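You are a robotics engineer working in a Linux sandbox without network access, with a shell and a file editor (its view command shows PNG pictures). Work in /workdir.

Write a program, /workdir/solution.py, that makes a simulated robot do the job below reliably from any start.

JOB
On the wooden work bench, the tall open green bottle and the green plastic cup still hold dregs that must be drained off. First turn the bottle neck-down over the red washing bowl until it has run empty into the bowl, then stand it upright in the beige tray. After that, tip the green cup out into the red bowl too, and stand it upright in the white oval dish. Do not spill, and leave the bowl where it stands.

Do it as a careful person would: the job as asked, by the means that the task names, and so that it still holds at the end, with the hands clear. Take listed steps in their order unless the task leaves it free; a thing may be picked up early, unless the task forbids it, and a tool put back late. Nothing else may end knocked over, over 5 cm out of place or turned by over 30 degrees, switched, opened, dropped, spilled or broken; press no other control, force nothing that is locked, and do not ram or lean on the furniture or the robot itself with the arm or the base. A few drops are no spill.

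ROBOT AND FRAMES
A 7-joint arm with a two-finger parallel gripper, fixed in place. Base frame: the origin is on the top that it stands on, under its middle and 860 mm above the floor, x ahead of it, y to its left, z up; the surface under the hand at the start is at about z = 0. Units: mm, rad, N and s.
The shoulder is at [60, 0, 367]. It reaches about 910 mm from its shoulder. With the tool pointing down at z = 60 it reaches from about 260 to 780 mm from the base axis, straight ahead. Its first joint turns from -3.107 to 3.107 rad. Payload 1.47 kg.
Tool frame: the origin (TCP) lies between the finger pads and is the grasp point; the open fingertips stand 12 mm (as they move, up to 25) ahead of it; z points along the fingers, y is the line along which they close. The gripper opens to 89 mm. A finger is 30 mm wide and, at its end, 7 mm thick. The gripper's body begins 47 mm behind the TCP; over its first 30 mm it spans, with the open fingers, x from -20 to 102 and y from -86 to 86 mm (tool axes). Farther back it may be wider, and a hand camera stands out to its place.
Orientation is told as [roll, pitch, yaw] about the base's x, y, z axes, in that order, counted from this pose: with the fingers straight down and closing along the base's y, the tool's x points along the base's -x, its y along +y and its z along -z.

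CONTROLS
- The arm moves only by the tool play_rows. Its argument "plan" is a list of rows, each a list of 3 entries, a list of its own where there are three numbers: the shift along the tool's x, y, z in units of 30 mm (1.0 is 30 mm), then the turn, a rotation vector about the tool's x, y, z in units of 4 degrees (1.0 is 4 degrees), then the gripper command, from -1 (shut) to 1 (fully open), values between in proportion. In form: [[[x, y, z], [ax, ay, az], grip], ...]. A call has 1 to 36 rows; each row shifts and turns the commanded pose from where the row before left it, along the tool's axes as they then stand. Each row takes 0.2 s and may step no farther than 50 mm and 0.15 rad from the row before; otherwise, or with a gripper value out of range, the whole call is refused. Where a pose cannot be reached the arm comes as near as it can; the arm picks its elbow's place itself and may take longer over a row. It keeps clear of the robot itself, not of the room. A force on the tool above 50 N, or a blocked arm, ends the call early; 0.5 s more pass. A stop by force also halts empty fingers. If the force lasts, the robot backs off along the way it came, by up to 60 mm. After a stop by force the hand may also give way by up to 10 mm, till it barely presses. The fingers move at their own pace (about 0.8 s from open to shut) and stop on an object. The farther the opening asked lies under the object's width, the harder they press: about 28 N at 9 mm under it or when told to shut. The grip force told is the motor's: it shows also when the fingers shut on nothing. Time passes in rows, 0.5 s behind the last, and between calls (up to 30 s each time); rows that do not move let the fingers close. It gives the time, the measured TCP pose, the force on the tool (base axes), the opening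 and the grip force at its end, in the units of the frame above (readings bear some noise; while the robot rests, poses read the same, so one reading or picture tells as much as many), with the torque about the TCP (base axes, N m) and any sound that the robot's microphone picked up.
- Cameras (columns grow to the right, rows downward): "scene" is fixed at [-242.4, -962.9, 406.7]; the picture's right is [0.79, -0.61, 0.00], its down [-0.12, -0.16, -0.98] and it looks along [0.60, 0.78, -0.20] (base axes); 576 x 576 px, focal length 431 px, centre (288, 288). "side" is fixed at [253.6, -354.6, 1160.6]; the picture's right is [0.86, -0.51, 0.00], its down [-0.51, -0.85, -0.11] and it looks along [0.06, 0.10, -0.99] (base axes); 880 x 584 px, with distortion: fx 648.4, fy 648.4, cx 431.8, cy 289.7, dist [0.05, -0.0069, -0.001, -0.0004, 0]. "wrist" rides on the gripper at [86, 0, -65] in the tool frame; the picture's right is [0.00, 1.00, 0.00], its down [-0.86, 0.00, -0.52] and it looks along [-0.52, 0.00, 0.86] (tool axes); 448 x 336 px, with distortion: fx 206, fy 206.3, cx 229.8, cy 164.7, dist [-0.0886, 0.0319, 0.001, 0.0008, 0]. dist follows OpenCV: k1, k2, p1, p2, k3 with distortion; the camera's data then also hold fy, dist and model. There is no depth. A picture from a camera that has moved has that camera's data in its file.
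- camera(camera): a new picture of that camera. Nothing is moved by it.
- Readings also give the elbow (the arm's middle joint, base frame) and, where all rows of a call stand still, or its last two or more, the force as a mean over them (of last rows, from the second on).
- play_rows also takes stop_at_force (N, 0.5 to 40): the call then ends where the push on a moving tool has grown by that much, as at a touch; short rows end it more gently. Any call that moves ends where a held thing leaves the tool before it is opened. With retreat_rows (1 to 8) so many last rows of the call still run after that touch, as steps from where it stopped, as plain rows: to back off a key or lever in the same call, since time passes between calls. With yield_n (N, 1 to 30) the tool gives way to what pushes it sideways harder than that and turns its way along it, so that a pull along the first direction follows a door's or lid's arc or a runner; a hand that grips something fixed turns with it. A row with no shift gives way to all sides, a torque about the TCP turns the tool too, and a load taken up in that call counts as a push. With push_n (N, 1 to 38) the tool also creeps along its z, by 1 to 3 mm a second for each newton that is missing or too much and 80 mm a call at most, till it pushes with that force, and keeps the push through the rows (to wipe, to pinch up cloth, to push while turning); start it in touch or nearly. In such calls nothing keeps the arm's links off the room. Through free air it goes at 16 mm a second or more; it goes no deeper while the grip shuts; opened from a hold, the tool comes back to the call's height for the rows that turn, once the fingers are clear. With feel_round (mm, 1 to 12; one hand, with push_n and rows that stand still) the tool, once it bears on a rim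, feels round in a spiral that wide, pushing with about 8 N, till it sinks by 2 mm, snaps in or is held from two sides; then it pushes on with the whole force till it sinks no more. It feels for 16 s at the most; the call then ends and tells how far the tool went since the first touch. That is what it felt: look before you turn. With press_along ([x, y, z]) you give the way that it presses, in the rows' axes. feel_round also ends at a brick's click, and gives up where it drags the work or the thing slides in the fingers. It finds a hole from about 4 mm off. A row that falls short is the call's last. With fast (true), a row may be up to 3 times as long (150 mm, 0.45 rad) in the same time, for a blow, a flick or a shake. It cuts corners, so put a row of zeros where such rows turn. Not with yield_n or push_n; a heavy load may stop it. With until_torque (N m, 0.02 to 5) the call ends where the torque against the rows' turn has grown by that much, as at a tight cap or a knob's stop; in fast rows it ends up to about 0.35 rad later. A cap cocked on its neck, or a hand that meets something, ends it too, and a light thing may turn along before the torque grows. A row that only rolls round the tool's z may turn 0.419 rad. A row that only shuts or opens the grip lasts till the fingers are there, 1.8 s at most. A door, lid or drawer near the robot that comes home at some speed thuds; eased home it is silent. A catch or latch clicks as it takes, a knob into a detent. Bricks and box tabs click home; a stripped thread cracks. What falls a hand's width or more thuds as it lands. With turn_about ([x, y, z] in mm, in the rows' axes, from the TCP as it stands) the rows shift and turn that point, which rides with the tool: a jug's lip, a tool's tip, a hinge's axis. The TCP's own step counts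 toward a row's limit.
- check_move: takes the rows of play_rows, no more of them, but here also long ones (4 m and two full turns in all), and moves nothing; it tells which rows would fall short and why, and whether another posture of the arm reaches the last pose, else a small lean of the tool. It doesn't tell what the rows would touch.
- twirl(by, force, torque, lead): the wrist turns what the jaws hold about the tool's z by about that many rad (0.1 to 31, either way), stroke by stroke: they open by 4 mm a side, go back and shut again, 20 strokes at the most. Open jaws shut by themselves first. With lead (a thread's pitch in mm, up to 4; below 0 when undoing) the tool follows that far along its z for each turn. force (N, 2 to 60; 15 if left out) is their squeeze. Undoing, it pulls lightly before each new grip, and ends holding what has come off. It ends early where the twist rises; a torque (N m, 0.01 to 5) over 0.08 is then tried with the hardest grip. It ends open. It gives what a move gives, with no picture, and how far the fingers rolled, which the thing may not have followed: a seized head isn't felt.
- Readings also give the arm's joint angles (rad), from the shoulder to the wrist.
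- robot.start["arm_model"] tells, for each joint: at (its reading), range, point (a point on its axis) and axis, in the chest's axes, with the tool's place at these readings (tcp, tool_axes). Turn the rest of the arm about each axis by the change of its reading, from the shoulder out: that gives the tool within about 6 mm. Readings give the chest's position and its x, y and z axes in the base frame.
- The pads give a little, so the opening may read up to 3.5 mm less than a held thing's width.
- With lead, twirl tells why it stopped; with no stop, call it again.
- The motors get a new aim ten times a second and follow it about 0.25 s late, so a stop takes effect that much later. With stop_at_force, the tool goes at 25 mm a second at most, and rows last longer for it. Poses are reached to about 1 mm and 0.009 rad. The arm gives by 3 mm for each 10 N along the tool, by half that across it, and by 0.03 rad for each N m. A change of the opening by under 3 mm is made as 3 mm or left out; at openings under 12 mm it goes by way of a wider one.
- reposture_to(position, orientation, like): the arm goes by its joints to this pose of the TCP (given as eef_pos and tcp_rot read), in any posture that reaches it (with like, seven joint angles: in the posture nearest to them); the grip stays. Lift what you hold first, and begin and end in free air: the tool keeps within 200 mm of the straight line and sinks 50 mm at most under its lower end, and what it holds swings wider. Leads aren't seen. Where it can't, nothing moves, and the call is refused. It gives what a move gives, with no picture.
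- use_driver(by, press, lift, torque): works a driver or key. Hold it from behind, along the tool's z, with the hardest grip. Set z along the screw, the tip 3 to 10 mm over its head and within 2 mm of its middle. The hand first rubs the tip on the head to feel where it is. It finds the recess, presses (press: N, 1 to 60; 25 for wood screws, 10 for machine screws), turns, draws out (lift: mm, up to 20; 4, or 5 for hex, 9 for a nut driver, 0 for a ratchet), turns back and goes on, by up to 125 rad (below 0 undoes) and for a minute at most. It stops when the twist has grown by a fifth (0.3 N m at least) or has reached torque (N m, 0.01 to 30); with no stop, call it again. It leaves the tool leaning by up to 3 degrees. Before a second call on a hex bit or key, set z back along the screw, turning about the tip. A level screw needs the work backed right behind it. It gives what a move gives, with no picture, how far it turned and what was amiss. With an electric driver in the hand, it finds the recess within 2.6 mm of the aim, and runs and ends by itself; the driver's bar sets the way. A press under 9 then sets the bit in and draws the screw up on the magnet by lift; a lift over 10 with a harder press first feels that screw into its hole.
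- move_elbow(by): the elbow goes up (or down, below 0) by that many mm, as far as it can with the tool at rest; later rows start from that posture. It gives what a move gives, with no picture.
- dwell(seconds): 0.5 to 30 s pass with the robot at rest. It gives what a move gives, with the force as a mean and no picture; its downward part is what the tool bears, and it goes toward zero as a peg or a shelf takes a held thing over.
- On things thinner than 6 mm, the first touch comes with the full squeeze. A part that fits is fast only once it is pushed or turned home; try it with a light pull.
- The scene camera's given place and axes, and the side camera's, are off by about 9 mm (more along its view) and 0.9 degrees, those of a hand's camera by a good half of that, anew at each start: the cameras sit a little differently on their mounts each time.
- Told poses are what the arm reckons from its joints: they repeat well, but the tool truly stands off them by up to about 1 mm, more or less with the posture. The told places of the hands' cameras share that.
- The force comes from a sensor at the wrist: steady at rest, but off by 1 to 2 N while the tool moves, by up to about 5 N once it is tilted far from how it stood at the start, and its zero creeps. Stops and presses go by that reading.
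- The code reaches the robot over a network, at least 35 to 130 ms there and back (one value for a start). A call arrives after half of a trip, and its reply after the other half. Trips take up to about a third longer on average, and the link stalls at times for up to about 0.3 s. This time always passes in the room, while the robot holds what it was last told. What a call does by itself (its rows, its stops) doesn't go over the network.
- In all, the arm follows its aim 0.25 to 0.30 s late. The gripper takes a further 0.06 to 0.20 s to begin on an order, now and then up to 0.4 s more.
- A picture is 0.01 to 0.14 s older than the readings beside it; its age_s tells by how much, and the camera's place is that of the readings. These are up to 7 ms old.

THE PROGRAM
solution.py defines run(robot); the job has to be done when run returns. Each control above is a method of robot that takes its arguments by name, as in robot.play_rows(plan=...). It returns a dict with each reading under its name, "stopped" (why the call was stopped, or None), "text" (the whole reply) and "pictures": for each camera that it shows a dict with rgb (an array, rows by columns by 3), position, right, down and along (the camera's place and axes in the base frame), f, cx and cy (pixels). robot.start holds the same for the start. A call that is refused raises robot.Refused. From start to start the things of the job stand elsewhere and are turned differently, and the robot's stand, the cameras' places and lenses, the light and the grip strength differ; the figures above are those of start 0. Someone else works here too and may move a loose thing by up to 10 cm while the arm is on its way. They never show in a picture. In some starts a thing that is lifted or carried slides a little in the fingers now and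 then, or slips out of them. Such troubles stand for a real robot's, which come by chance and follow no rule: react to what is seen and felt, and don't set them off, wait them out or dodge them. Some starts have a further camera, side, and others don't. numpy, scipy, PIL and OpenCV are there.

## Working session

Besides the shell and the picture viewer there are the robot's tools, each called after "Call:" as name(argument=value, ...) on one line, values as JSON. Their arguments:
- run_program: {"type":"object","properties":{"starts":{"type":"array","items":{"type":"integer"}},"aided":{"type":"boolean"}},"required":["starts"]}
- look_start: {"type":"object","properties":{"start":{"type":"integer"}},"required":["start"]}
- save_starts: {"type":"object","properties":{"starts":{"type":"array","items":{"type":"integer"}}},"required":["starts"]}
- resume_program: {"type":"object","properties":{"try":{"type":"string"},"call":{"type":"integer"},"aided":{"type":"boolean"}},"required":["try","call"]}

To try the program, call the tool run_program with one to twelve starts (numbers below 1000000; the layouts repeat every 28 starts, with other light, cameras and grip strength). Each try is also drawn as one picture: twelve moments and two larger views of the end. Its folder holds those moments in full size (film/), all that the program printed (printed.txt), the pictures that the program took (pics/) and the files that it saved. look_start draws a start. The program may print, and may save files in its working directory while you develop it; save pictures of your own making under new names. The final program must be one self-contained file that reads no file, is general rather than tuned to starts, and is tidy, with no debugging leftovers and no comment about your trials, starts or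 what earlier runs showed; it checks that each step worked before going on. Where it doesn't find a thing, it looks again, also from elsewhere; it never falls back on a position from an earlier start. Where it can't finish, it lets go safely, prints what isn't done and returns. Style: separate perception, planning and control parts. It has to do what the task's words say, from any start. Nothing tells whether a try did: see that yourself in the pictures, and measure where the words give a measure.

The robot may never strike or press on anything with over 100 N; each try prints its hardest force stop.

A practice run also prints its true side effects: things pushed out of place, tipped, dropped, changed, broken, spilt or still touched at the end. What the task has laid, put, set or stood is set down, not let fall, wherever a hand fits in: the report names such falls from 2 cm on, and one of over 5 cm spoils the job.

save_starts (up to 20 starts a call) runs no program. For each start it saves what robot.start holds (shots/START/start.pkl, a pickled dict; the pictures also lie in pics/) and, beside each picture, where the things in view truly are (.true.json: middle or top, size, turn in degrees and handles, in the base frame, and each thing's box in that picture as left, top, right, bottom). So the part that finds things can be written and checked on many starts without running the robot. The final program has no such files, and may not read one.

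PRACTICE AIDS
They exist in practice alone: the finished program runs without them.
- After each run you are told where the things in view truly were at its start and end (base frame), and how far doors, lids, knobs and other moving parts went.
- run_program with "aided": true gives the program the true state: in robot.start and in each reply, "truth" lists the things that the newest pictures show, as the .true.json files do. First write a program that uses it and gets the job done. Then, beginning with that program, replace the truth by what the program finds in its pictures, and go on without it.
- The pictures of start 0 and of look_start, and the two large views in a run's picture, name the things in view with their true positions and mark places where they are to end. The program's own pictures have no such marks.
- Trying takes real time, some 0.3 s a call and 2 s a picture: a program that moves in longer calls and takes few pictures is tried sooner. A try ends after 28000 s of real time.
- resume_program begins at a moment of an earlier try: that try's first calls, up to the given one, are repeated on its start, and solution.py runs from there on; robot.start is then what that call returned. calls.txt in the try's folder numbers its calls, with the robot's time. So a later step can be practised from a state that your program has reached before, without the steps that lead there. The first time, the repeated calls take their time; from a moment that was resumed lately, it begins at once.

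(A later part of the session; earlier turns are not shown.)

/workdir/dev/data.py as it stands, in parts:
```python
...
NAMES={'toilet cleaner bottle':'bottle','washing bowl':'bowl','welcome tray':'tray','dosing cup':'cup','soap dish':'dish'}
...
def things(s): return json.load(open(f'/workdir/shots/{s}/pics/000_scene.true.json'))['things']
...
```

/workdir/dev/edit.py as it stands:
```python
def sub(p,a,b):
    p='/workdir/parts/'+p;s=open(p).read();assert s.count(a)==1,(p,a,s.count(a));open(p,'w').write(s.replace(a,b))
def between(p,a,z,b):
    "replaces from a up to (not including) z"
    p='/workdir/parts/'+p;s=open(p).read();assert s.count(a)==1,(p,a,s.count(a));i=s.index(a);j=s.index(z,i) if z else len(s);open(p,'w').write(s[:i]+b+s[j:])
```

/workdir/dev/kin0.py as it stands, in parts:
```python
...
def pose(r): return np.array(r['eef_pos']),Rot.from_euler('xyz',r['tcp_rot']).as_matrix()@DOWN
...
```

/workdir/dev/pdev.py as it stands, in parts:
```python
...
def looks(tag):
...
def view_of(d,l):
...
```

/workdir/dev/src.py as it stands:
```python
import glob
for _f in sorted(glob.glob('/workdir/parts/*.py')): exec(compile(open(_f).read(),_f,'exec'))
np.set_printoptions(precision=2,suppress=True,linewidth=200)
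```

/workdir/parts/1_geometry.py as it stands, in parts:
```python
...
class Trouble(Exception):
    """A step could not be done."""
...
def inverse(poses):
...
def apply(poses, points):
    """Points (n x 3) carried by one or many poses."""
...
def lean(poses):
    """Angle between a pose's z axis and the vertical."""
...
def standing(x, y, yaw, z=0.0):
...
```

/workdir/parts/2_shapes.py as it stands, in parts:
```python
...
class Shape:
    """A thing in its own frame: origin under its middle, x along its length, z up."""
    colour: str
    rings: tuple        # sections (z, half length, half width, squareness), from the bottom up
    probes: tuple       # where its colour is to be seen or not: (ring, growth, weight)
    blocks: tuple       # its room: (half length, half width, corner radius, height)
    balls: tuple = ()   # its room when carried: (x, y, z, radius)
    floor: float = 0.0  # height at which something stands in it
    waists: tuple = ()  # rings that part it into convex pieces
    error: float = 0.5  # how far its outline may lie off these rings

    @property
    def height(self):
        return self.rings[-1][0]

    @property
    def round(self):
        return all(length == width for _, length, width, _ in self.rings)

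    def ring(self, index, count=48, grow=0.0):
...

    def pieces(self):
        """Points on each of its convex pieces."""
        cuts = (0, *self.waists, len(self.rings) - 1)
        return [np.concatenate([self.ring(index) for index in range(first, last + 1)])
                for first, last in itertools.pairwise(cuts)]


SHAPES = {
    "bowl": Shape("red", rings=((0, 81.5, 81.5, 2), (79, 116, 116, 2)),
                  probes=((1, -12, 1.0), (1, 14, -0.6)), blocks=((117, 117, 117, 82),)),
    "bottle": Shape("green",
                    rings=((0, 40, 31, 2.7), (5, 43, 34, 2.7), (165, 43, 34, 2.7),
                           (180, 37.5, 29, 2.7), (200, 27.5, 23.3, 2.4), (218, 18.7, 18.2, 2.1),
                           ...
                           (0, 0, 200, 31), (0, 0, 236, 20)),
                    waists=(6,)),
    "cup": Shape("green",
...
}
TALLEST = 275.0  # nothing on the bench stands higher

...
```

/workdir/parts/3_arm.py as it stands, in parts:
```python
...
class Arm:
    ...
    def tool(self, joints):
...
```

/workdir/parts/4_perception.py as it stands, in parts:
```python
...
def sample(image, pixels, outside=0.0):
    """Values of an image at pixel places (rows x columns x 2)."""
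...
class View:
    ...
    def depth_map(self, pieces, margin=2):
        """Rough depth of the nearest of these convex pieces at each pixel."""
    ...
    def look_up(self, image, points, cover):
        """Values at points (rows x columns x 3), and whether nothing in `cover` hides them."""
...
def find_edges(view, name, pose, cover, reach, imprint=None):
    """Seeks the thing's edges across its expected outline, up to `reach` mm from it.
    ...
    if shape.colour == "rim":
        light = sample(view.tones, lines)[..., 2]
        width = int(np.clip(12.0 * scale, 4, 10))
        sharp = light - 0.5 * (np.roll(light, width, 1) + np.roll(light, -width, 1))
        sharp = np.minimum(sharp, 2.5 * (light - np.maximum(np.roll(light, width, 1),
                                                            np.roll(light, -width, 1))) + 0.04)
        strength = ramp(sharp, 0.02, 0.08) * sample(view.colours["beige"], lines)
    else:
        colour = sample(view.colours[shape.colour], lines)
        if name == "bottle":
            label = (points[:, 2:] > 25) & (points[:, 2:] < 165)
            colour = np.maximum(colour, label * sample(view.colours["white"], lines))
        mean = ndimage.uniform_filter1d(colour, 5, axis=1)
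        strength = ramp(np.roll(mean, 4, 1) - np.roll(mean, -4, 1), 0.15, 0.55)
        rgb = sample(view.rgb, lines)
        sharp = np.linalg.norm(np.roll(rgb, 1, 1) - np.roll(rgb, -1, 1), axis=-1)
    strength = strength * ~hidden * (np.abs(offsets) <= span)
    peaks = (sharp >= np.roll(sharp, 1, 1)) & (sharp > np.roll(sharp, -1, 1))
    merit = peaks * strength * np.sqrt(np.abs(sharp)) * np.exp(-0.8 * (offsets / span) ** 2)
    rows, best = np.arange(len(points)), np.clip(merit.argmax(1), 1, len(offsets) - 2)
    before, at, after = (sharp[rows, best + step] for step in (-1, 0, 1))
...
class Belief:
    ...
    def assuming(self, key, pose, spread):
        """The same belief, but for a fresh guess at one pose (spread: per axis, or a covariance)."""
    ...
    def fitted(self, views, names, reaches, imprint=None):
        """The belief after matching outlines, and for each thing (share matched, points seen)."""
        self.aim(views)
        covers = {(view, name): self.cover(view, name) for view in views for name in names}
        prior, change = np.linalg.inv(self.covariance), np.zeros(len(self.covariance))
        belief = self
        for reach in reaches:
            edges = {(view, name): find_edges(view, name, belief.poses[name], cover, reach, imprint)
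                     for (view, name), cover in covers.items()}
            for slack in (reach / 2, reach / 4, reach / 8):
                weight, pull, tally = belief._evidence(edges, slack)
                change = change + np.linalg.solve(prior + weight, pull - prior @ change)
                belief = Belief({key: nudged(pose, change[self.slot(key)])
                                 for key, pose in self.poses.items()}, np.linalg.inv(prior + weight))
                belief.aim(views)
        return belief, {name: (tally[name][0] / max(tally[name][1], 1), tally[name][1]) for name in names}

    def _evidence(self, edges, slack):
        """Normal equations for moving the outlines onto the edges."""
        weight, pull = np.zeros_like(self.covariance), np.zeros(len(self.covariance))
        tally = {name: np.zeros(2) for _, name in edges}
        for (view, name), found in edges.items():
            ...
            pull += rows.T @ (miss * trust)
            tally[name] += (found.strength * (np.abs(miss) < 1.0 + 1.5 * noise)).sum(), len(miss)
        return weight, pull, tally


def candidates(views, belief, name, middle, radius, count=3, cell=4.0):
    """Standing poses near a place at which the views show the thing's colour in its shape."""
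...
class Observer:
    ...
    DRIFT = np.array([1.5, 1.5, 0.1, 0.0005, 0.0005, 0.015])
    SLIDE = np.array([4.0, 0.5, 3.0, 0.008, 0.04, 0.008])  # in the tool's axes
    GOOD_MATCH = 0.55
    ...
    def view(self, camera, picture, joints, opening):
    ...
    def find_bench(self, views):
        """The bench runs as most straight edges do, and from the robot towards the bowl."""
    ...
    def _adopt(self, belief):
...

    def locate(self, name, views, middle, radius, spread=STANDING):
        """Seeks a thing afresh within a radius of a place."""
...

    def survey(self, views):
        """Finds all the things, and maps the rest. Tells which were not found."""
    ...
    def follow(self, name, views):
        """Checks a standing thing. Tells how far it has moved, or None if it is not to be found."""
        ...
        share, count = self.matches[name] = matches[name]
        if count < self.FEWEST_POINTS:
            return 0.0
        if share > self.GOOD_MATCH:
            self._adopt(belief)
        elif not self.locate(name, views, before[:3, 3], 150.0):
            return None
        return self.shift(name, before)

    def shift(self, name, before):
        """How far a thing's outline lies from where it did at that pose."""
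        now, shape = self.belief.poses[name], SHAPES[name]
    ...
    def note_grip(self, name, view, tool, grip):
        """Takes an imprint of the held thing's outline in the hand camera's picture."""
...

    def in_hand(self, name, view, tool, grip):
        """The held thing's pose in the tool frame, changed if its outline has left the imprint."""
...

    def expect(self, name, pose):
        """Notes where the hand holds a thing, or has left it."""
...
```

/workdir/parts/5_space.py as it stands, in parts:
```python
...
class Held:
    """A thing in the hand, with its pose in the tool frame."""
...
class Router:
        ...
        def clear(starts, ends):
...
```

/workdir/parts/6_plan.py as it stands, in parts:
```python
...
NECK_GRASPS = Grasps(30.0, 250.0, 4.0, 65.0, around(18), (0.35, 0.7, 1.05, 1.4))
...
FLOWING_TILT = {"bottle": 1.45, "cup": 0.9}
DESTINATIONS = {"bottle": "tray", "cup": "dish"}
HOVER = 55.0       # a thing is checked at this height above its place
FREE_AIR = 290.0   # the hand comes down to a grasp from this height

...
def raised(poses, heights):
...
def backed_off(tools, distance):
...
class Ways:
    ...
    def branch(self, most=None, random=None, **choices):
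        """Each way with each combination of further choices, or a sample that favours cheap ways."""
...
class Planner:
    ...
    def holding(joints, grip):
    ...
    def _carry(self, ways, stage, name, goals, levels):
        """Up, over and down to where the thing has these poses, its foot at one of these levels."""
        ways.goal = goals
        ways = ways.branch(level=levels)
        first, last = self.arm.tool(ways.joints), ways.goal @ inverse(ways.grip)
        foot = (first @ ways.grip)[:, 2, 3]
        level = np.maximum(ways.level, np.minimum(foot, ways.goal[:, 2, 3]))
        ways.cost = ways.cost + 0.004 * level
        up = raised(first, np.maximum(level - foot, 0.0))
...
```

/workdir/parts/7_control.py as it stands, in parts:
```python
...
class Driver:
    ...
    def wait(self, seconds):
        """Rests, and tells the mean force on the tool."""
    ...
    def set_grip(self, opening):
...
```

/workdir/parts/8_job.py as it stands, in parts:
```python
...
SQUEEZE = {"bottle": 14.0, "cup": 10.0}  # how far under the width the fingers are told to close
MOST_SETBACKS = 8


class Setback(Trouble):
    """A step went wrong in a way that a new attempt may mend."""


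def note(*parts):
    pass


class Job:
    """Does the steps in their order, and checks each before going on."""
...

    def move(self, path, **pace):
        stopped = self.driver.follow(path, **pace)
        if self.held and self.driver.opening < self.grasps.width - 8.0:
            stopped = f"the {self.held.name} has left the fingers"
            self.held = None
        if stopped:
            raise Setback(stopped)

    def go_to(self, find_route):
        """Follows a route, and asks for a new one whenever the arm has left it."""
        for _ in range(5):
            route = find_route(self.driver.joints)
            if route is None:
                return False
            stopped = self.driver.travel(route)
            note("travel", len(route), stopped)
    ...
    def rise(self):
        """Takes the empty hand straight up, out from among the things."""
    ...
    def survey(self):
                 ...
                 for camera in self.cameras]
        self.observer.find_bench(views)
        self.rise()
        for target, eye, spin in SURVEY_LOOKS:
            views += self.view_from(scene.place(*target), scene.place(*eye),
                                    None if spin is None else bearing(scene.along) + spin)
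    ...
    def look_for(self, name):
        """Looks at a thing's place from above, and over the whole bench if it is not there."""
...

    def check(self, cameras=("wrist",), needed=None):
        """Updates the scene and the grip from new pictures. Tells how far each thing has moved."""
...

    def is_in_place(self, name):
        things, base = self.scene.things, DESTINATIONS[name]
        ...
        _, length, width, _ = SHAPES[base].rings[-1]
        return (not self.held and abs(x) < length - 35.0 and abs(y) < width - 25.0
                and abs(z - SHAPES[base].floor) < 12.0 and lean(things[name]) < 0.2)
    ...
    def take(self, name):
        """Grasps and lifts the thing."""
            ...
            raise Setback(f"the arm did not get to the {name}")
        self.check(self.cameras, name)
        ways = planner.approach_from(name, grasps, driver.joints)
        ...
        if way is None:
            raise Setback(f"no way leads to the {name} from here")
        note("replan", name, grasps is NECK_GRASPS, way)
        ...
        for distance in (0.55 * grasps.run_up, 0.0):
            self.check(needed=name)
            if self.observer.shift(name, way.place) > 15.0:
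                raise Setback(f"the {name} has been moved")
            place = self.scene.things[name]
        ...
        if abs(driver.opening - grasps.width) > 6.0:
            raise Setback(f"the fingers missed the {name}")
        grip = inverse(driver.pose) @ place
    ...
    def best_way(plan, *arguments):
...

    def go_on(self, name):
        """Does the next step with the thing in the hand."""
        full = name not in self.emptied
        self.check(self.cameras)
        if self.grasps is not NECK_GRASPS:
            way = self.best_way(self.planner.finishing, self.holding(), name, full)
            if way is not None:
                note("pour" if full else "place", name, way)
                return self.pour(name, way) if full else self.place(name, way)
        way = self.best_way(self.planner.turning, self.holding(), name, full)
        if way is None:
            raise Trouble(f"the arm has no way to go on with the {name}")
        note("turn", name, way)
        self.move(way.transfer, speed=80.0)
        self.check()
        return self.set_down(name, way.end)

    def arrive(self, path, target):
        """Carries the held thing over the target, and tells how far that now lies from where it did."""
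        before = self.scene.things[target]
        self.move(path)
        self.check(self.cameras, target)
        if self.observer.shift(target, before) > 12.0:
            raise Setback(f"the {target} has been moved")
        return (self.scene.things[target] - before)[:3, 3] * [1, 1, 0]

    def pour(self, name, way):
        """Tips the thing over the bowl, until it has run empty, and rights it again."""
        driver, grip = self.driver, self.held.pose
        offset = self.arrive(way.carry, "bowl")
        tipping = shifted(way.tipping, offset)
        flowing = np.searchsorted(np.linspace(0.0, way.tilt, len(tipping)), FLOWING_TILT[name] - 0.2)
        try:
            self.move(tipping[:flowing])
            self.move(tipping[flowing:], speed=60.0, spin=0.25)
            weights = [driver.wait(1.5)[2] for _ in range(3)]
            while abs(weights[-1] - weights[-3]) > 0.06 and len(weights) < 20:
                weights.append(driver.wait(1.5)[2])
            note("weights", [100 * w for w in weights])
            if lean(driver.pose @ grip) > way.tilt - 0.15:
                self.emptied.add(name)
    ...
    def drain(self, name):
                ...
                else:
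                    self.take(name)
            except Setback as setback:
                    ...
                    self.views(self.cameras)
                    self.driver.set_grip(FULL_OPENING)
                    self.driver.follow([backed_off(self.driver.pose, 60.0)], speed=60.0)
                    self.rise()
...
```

View /workdir/v/a.png

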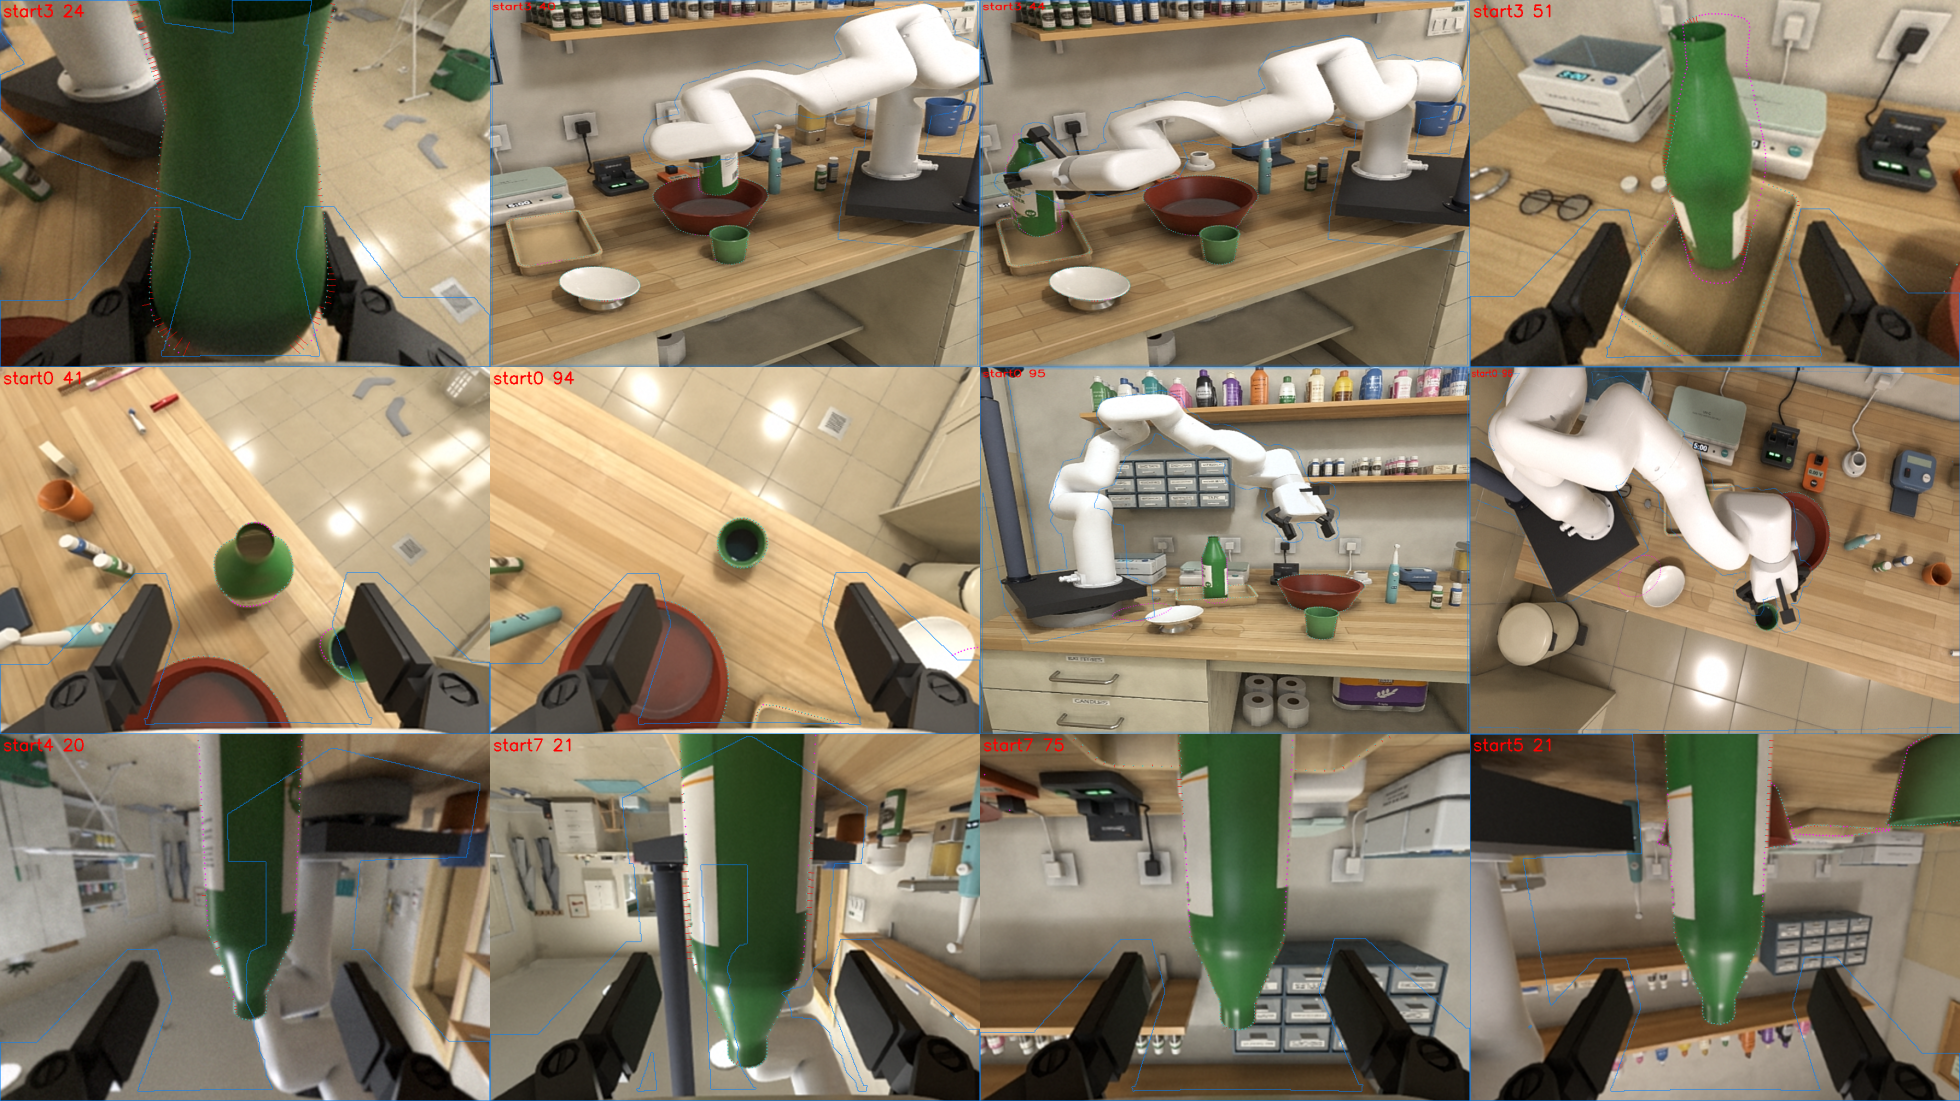

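```bash
cd /workdir/dev; python - <<'E'
from edit import *
sub('2_shapes.py',"    error: float = 0.5  # how far its outline may lie off these rings\n",'''    error: float = 0.5  # how far its outline may lie off these rings
    label: tuple = (0.0, 0.0)  # heights between which it may show white
''')
sub('2_shapes.py','waists=(6,)),','waists=(6,), label=(25.0, 165.0)),')
sub('2_shapes.py','''    def pieces(self):''','''    def on_label(self, points):
        return (points[:, 2] > self.label[0]) & (points[:, 2] < self.label[1])

    def pieces(self):''')
sub('4_perception.py','''        colour = sample(view.colours[shape.colour], lines)
        if name == "bottle":
            label = (points[:, 2:] > 25) & (points[:, 2:] < 165)
            colour = np.maximum(colour, label * sample(view.colours["white"], lines))
''','''        colour = np.maximum(sample(view.colours[shape.colour], lines),
                            shape.on_label(points)[:, None] * sample(view.colours["white"], lines))
''')
sub('4_perception.py','''            tally[name] += (found.strength * (np.abs(miss) < 1.0 + 1.5 * noise)).sum(), len(miss)
''','''            matched = found.strength * (np.abs(miss) < 1.0 + 1.5 * noise)
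            tally[name] += matched.sum(), np.where(SHAPES[name].on_label(found.points), matched, 1.0).sum()
''')
sub('4_perception.py','''find_edges(view, name, belief.poses[name], cover, reach, imprint)
''','''find_edges(view, name, belief.poses[name], cover, reach,
                                              imprint if view.camera == "wrist" else None)
''')
sub('4_perception.py','SLIDE = np.array([4.0, 0.5, 3.0, 0.008, 0.04, 0.008])','SLIDE = np.array([4.5, 0.5, 3.0, 0.008, 0.06, 0.008])')
between('4_perception.py','    def in_hand(','    def expect(','''    def in_hand(self, name, views, tool, grip):
        """The held thing's pose in the tool frame: `grip`, unless the views show that it has slid."""
        back = inverse(grip)
        motions = np.block([[back[:3, :3], np.cross(back[:3, 3], back[:3, :3].T).T],
                            [np.zeros((3, 3)), back[:3, :3]]])
        spread = motions @ np.diag(np.square(self.SLIDE)) @ motions.T
        spread[5, 5] += 0.04 ** 2
        belief = self.belief.assuming("wrist", self.imprint_mount, np.full(6, 1e-4))
        belief, matches = belief.assuming(name, tool @ grip, spread).fitted(
            views, [name], (24.0, 14.0, 8.0, 4.0), self.imprint)
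        share, count = self.matches[name] = matches[name]
        ends = np.outer([0.0, SHAPES[name].height], UP)
        slide = np.linalg.norm(apply(belief.poses[name], ends) - apply(tool @ grip, ends), axis=1).max()
        self.slide = slide
        if slide > 3.0 and share > self.GOOD_MATCH and count >= self.FEWEST_POINTS:
            grip = inverse(tool) @ belief.poses[name]
        self.expect(name, tool @ grip)
        return grip

''')
E
export OMP_NUM_THREADS=1 OPENBLAS_NUM_THREADS=1; cat > imprint.py <<'E'
from pdev import *
import multiprocessing as mp
def one(a):
    tag,noside=a
    d=looks(tag);keep=None;o_=tag+(' noside' if noside else '')
    for l in d['looks']:
        if not l['held']: keep=None;continue
        if l['cam']!='wrist': continue
        o,v=view_of(d,l);name=l['held'][0];tool=l['tool'];c=np.array([[0,0,{'bottle':131.5,'cup':35}[name]]])
        grp=[l]+[d['by'][n] for n in (l['n']+1,l['n']+2) if n in d['by'] and d['by'][n]['cam']!='wrist' and np.allclose(d['by'][n]['tool'],tool) and d['by'][n-1]['cam']!='side']
        T=[t for m in grp for t in m['truth'] if data.NAMES.get(t['name'])==name][0]
        if keep is None:
            g=l['held'][1];o.note_grip(name,v,tool,g);keep=o.imprint,o.imprint_mount;o_+=f'\n  {name} {l["n"]} n={len(o.imprint[0])}:';continue
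        if T['tilt']>30: continue
        vs=[view_of(d,m)[1] for m in grp if not(noside and m['cam']=='side')]
        o.imprint,o.imprint_mount=keep;n=o.in_hand(name,vs,tool,g)
        o_+=f'  {l["n"]}/{len(vs)}:{o.matches[name][0]:.2f},{o.slide:.1f}'+'*'*(n is not g);g=n
        o_+=f" e{np.linalg.norm(apply(tool@g,c)[0]-T['centre']):.0f} t{np.degrees(lean(tool@g)):.0f}/{T['tilt']}"
    return o_
if __name__=='__main__':
    with mp.Pool(2) as p:
        for o in p.imap(one,[(t,1) for t in sys.argv[1:]]): print(o)
E
python imprint.py 010_start6 010_start17 011_start{0,1,2,3,4,5,7,8}
```

```text
010_start6 noside
  bottle 25 n=138:  27/2:0.98,3.4* e2 t0/0  31/2:0.95,1.9 e1 t0/0  55/2:0.96,1.7 e2 t0/1  59/2:0.98,1.8 e2 t0/1
  cup 82 n=105:  84/2:0.95,0.8 e2 t0/0  88/2:0.94,2.2 e3 t6/6  111/2:0.98,1.6 e2 t6/6  115/2:0.97,8.0* e2 t4/3
010_start17 noside
  bottle 26 n=112:  28/2:0.98,3.4* e2 t1/0  32/2:0.95,3.5* e3 t0/1  56/2:0.95,1.0 e3 t1/1  60/2:0.94,0.9 e3 t0/0
  cup 84 n=131:  86/2:0.93,1.3 e2 t0/0  90/2:0.95,2.5 e3 t0/0  113/2:0.92,3.3* e3 t4/0  118/2:0.90,1.8 e3 t5/2
011_start0 noside
  bottle 29 n=29:  31/2:0.98,0.6 e1 t0/0  36/1:0.90,34.2* e25 t8/0
  bottle 59 n=122:  61/2:0.93,0.8 e2 t0/0  65/2:0.85,1.1 e1 t0/0  75/2:0.88,1.0 e1 t0/0  79/2:0.82,4.5* e2 t1/0
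  cup 103 n=121:  105/2:0.95,0.3 e1 t0/0  109/2:0.88,1.3 e2 t0/0  118/2:0.90,1.3 e2 t0/0  122/2:0.90,2.3 e2 t0/1
011_start1 noside
  bottle 25 n=41:  27/2:1.00,0.7 e2 t0/0  31/2:1.00,1.4 e2 t0/0  41/2:1.00,1.3 e2 t0/0  45/2:1.00,2.1 e2 t0/0
  cup 66 n=95:  68/2:0.95,0.7 e3 t0/0  72/2:0.86,0.5 e2 t0/0  81/2:0.78,4.2* e2 t1/1  86/2:0.81,2.5 e5 t2/2
011_start2 noside
  bottle 27 n=128:  29/2:0.94,0.8 e2 t0/0  33/2:0.85,0.9 e2 t0/0  44/2:0.87,1.5 e2 t0/1  48/2:0.83,4.6* e1 t1/0
  cup 67 n=139:  69/2:0.95,0.4 e2 t0/0  73/2:0.89,0.5 e2 t0/0  82/2:0.91,1.1 e2 t0/0  86/2:0.87,2.2 e2 t0/0
011_start3 noside
  bottle 24 n=132:  26/2:0.91,3.5* e2 t1/0  30/2:0.90,2.4 e1 t1/0  39/2:0.79,18.4* e4 t7/7  43/2:0.81,3.9* e3 t9/8
  cup 64 n=133:  66/2:0.86,0.8 e2 t0/0  70/2:0.91,3.0 e3 t0/2  79/2:0.91,4.8* e1 t2/3  83/2:0.89,1.4 e1 t1/2
011_start4 noside
  bottle 48 n=130:  50/2:0.97,2.3 e2 t0/1  54/2:0.91,5.6* e2 t2/2  64/2:0.89,12.1* e2 t7/7  68/2:0.92,4.4* e2 t0/1
  cup 88 n=139:  90/2:0.95,0.3 e3 t0/0  94/2:0.84,0.8 e3 t0/0  103/2:0.80,4.8* e3 t2/2  107/2:0.87,5.6* e4 t1/3
011_start5 noside
  bottle 26 n=51:  28/2:0.94,3.8* e3 t1/0  32/2:0.95,5.6* e0 t1/0  42/2:0.98,1.1 e0 t1/1  46/2:0.98,2.6 e1 t0/0
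  cup 67 n=112:  69/2:0.95,1.0 e1 t0/0  73/2:0.87,1.4 e1 t0/0  82/2:0.89,1.2 e1 t0/0  86/2:0.87,2.0 e1 t0/1
011_start7 noside
  bottle 47 n=51:  49/2:0.98,1.6 e0 t0/0  53/2:0.98,1.7 e1 t0/0  64/2:0.98,1.5 e1 t0/0  68/2:0.97,1.8 e1 t1/1
  cup 100 n=139:  102/2:0.93,2.2 e2 t0/0  106/2:0.90,2.4 e2 t0/0  115/2:0.88,2.3 e1 t0/0  119/2:0.86,1.1 e2 t0/0
011_start8 noside
  bottle 24 n=130:  26/2:0.95,1.5 e3 t0/0  30/2:0.94,3.7* e0 t1/0  40/2:0.93,0.5 e1 t1/0  44/2:0.88,1.2 e1 t1/0
  cup 63 n=138:  65/2:0.94,2.9 e2 t0/0  69/2:0.88,3.0* e2 t2/0  78/2:0.88,0.6 e3 t2/1  82/2:0.91,1.3 e2 t2/0
```

```bash
cd /workdir/dev; python - <<'E'
from edit import *
# shapes
sub('2_shapes.py','TALLEST = 275.0','DESTINATIONS = {"bottle": "tray", "cup": "dish"}\nTALLEST = 275.0')
sub('6_plan.py','DESTINATIONS = {"bottle": "tray", "cup": "dish"}\n','')
# perception
sub('4_perception.py','''    SLIDE = np.array([4.5, 0.5, 3.0, 0.008, 0.06, 0.008])  # in the tool's axes
''','''    SLIDES = {"bottle": np.array([4.5, 0.5, 3.0, 0.008, 0.06, 0.008]),  # in the tool's axes
              "cup": np.array([4.5, 0.5, 3.0, 0.008, 0.03, 0.008])}
''')
sub('4_perception.py','np.square(self.SLIDE)','np.square(self.SLIDES[name])')
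sub('4_perception.py','if slide > 3.0 and share > self.GOOD_MATCH and count >= self.FEWEST_POINTS:','if slide > 3.0 and share > self.GOOD_MATCH and count >= 2 * self.FEWEST_POINTS:')
between('4_perception.py','    def locate(','    def survey(','''    def locate(self, name, views, middle, radius, least_share=GOOD_MATCH):
        """Seeks a thing afresh within a radius of a place, on the bench or in its destination."""
        guesses = candidates(views, self.belief, name, middle * [1, 1, 0], radius)
        base = self.scene.things.get(DESTINATIONS.get(name))
        if base is not None and np.linalg.norm((base[:3, 3] - middle)[:2]) < radius:
            shape = SHAPES[DESTINATIONS[name]]
            guesses = candidates(views, self.belief, name, base[:3, 3] + shape.floor * UP,
                                 shape.blocks[0][0] - 25.0, 1) + guesses
        best, most = None, 0.0
        for guess in guesses:
            for yaw in np.arange(4 if name == "bottle" else 1) * np.pi / 4:
                belief = self.belief.assuming(name, guess @ standing(0, 0, yaw), self.STANDING)
                belief, matches = belief.fitted(views, [name], (25.0, 12.0, 6.0, 4.0))
                share, count = matches[name]
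                if share > least_share and count >= self.FEWEST_POINTS and share ** 3 * count > most:
                    best, most = belief, share ** 3 * count
            if most and name == "bottle":
                break
        if best:
            self._adopt(best)
        return best is not None

''')
between('4_perception.py','        if count < self.FEWEST_POINTS:\n            return 0.0','    def shift(','''        if count < self.FEWEST_POINTS:
            return 0.0
        if share > 0.75 or not self.locate(name, views, before[:3, 3], 150.0, max(share + 0.2, 0.65)):
            if share < 0.35:
                return None
            if share > self.GOOD_MATCH:
                self._adopt(belief)
        return self.shift(name, before)

''')
sub('4_perception.py','''    def expect(''','''    def sights(self, name, view, tool, held, path):
        """At which poses of a path the hand camera would see most of a thing, past what the hand holds."""
        cover = view.depth_map(view.body + [apply(tool @ held.pose, piece) for piece in SHAPES[held.name].pieces()])
        cover[cover > 220.0] = 1e5
        rims = apply(tool @ inverse(path) @ self.scene.things[name], SHAPES[name].ring(-1))
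        return view.look_up(cover, rims, cover)[1].mean(1) > 0.55

    def expect(''')
# planner: no detour upwards for a small correction
sub('6_plan.py','''        foot = (first @ ways.grip)[:, 2, 3]
        level = np.maximum(ways.level, np.minimum(foot, ways.goal[:, 2, 3]))
''','''        here = first @ ways.grip
        foot = here[:, 2, 3]
        ways.there = np.linalg.norm((ways.goal - here)[:, :2, 3], axis=1) < 50.0
        level = np.maximum(ways.level * ~ways.there, np.minimum(foot, ways.goal[:, 2, 3]))
''')
sub('6_plan.py','''        ways.goal = goals
        ways = ways.branch(level=levels)''','''        ways.goal = goals
        ways = ways.branch(level=levels)''')
sub('6_plan.py','''        ways.there = np.linalg.norm((ways.goal - here)[:, :2, 3], axis=1) < 50.0
        level = np.maximum(ways.level * ~ways.there, np.minimum(foot, ways.goal[:, 2, 3]))
''','''        far = np.linalg.norm((ways.goal - here)[:, :2, 3], axis=1) > NEAR
        level = np.maximum(ways.level * far, np.minimum(foot, ways.goal[:, 2, 3]))
''')
sub('6_plan.py','FREE_AIR = 290.0','NEAR = 45.0        # within this distance a thing is over its place\nFREE_AIR = 290.0')
# job
between('8_job.py','class Setback(','def note(','''class Setback(Trouble):
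    """A step went wrong in a way that a new look at one thing, and a new attempt, may mend."""

    def __init__(self, reason, doubted=None):
        super().__init__(reason)
        self.doubted = doubted


''')
between('8_job.py','    def move(','    def go_to(','''    def move(self, path, **pace):
        """Follows a path to its end, with what the hand holds."""
        stopped = self.driver.follow(path, **pace)
        self.check_hold(stopped)
        if stopped:
            raise Setback(stopped)

    def check_hold(self, stopped):
        if self.held and stopped:
            self.driver.wait(1.0)
        if self.held and self.driver.opening < self.grasps.width - 7.0:
            name, self.held = self.held.name, None
            raise Setback(f"the {name} has left the fingers", name)

''')
between('8_job.py','    def check(self','    def is_in_place(','''    def check(self, needed=None, cameras=None):
        """Updates the scene and the grip from new pictures, and gives the hand camera's view."""
        views, held = self.views(cameras or self.cameras), self.held
        if held:
            self.held = Held(held.name, self.observer.in_hand(held.name, views, self.driver.pose, held.pose))
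            if self.held.pose is not held.pose and self.observer.slide > 5:
                note("slid", self.observer.slide)
        shifts = {name: self.observer.follow(name, views) for name in SHAPES
                  if not (held and name == held.name)}
        note("check", len(views), shifts)
        if needed and shifts[needed] is None:
            raise Setback(f"the {needed} is not where it was", needed)
        return views[0]

''')
sub('8_job.py','self.check(self.cameras, name)','self.check(name)')
sub('8_job.py','''            self.check(needed=name)
            if self.observer.shift(name, way.place) > 15.0:
                raise Setback(f"the {name} has been moved")''','''            self.check(name, ["wrist"])
            if self.observer.shift(name, way.place) > 15.0:
                raise Setback(f"the {name} has been moved", name)''')
sub('8_job.py','raise Setback(f"the fingers missed the {name}")','raise Setback(f"the fingers missed the {name}", name)')
sub('8_job.py','raise Setback(f"no way leads to the {name} from here")','raise Setback(f"no way leads to the {name} from here", name)')
between('8_job.py','    def go_on(',None,'''    def go_on(self, name):
        """Looks, plans and does the next step with the thing in the hand."""
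        full, by_neck = name not in self.emptied, self.grasps is NECK_GRASPS
        target = "bowl" if full else DESTINATIONS[name]
        view = self.check(None if by_neck else target)
        way = None if by_neck else self.best_way(self.planner.finishing, self.holding(), name, full)
        if way is None:
            self.set_aside(self.best_way(self.planner.turning, self.holding(), name, full))
            return
        note("pour" if full else "place", name, way)
        path = way.carry if full else way.transfer
        if np.linalg.norm(((path[-1] - self.driver.pose) @ self.held.pose)[:2, 3]) > NEAR:
            sights = (self.observer.sights(target, view, self.driver.pose, self.held, path)
                      & (gap(self.driver.pose, path)[0] > 100.0))
            self.move(path[:np.nonzero(sights)[0][-1] + 1] if sights.any() else path)
        elif full:
            self.pour(name, way)
        else:
            self.move(path)
            self.set_down(name, way.end, target)

    def pour(self, name, way):
        """Tips the thing over the bowl, until it has run empty, and rights it again."""
        driver, grip, tipping = self.driver, self.held.pose, way.tipping
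        flowing = np.searchsorted(np.linspace(0.0, way.tilt, len(tipping)), FLOWING_TILT[name] - 0.2)
        self.move(np.concatenate([way.carry, way.line_up]))
        try:
            self.move(tipping[:flowing])
            self.move(tipping[flowing:], speed=60.0, spin=0.25)
            weights = [driver.wait(1.5)[2] for _ in range(3)]
            while abs(weights[-1] - weights[-3]) > 0.06 and len(weights) < 20:
                weights.append(driver.wait(1.5)[2])
            note("weights", [100 * w for w in weights])
            self.check_hold(None)
            if lean(driver.pose @ grip) > way.tilt - 0.15:
                self.emptied.add(name)
        finally:
            self.move(tipping[np.argmin(gap(driver.pose, tipping)[1])::-1])

    def set_aside(self, way):
        """Stands the held thing on the bench."""
        name = self.held.name
        if way is None:
            raise Trouble(f"the arm has no way to go on with the {name}")
        note("turn", name, way)
        self.move(way.transfer, speed=80.0)
        self.check()
        self.set_down(name, way.end)

    def set_down(self, name, place, base=None):
        """Lowers the held thing by feel onto its place, lets go and backs off."""
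        driver = self.driver
        tool = place @ inverse(self.held.pose)
        self.move([raised(tool, HOVER)], speed=60.0)
        driver.follow([raised(tool, 12.0)], speed=25.0, stop_at_force=4.0)
        for force in (2.5, 4.0):
            stopped = driver.follow([raised(tool, -14.0)], speed=12.0, stop_at_force=force)
            self.check_hold(stopped)
            height = driver.pose[2, 3] - tool[2, 3]
            note("touch", bool(stopped), height)
            if stopped and height < 4.0:
                break
        if not stopped or height > 10.0:
            self.move([raised(tool, HOVER)], speed=60.0)
            raise Setback(f"the {name} did not come to stand", base)
        self.observer.expect(name, driver.pose @ self.held.pose)
        self.held = None
        driver.set_grip(FULL_OPENING)
        away = backed_off(driver.pose, 75.0)
        self.move([away], speed=70.0)
        self.check(name)
        self.move([raised(away, 110.0)])

    # ---- the whole

    def free_hand(self):
        """Stands what the hand holds on the bench, or else just opens it, and takes it clear."""
        if self.held:
            self.set_aside(self.best_way(self.planner.setting_aside, self.holding(), self.held.name))
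        self.driver.set_grip(FULL_OPENING)
        self.rise()

    def drain(self, name):
        """Empties the thing and stands it in its place, going on from where each setback leaves it."""
        doubted = None
        for _ in range(MOST_STEPS):
            try:
                if doubted:
                    self.free_hand()
                    self.look_for(doubted)
                    doubted = None
                elif self.held:
                    self.go_on(name)
                elif name in self.emptied and self.is_in_place(name):
                    return
                else:
                    self.driver.set_grip(FULL_OPENING)
                    self.take(name)
            except Setback as setback:
                note("setback", setback)
                self.views(self.cameras)
                doubted = setback.doubted or (None if self.held else name)
        raise Trouble(f"too many attempts with the {name} failed")

    def left_undone(self):
        return ([f"empty the {name}" for name in DESTINATIONS if name not in self.emptied]
                + [f"stand the {name} in the {base}" for name, base in DESTINATIONS.items()
                   if not (name in self.emptied and self.is_in_place(name))])


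def run(robot):
    job = Job(robot)
    try:
        job.survey()
        for _ in range(3):
            for name in DESTINATIONS:
                job.drain(name)
            job.check()
            if not job.left_undone():
                return
    except Trouble as trouble:
        print(f"Stopped: {trouble}.")
    try:
        job.free_hand()
    except Trouble as trouble:
        print(f"Could not let go safely: {trouble}.")
    print(f"Not done: {', '.join(job.left_undone()) or 'a last check'}.")
''')
sub('8_job.py','MOST_SETBACKS = 8','MOST_STEPS = 40')
sub('8_job.py','''        return (not self.held and abs(x)''','''        return (not (self.held and self.held.name == name) and abs(x)''')
sub('8_job.py','''                    self.driver.set_grip(FULL_OPENING)
                    self.take(name)''','''                    self.take(name)''')
sub('8_job.py','''        self.observer.find_bench(views)
''','''        self.observer.find_bench(views)
        if driver.opening < FULL_OPENING - 3.0:
            driver.set_grip(FULL_OPENING)
''')
E
grep -n "def follow" -A16 ../parts/4_perception.py | tail -18; python -c "import src"
```

```text
490:    def follow(self, name, views):
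491-        """Checks a standing thing. Tells how far it has moved, or None if it is not to be found."""
492-        before = self.belief.poses[name]
493-        belief, matches = self.belief.loosened(name, self.DRIFT).fitted(views, [name], (10.0, 6.0, 4.0))
494-        share, count = self.matches[name] = matches[name]
495-        if count < self.FEWEST_POINTS:
496-            return 0.0
497-        if share > 0.75 or not self.locate(name, views, before[:3, 3], 150.0, max(share + 0.2, 0.65)):
498-            if share < 0.35:
499-                return None
500-            if share > self.GOOD_MATCH:
501-                self._adopt(belief)
502-        return self.shift(name, before)
503-
504-    def shift(self, name, before):
505-        """How far a thing's outline lies from where it did at that pose."""
506-        now, shape = self.belief.poses[name], SHAPES[name]
```

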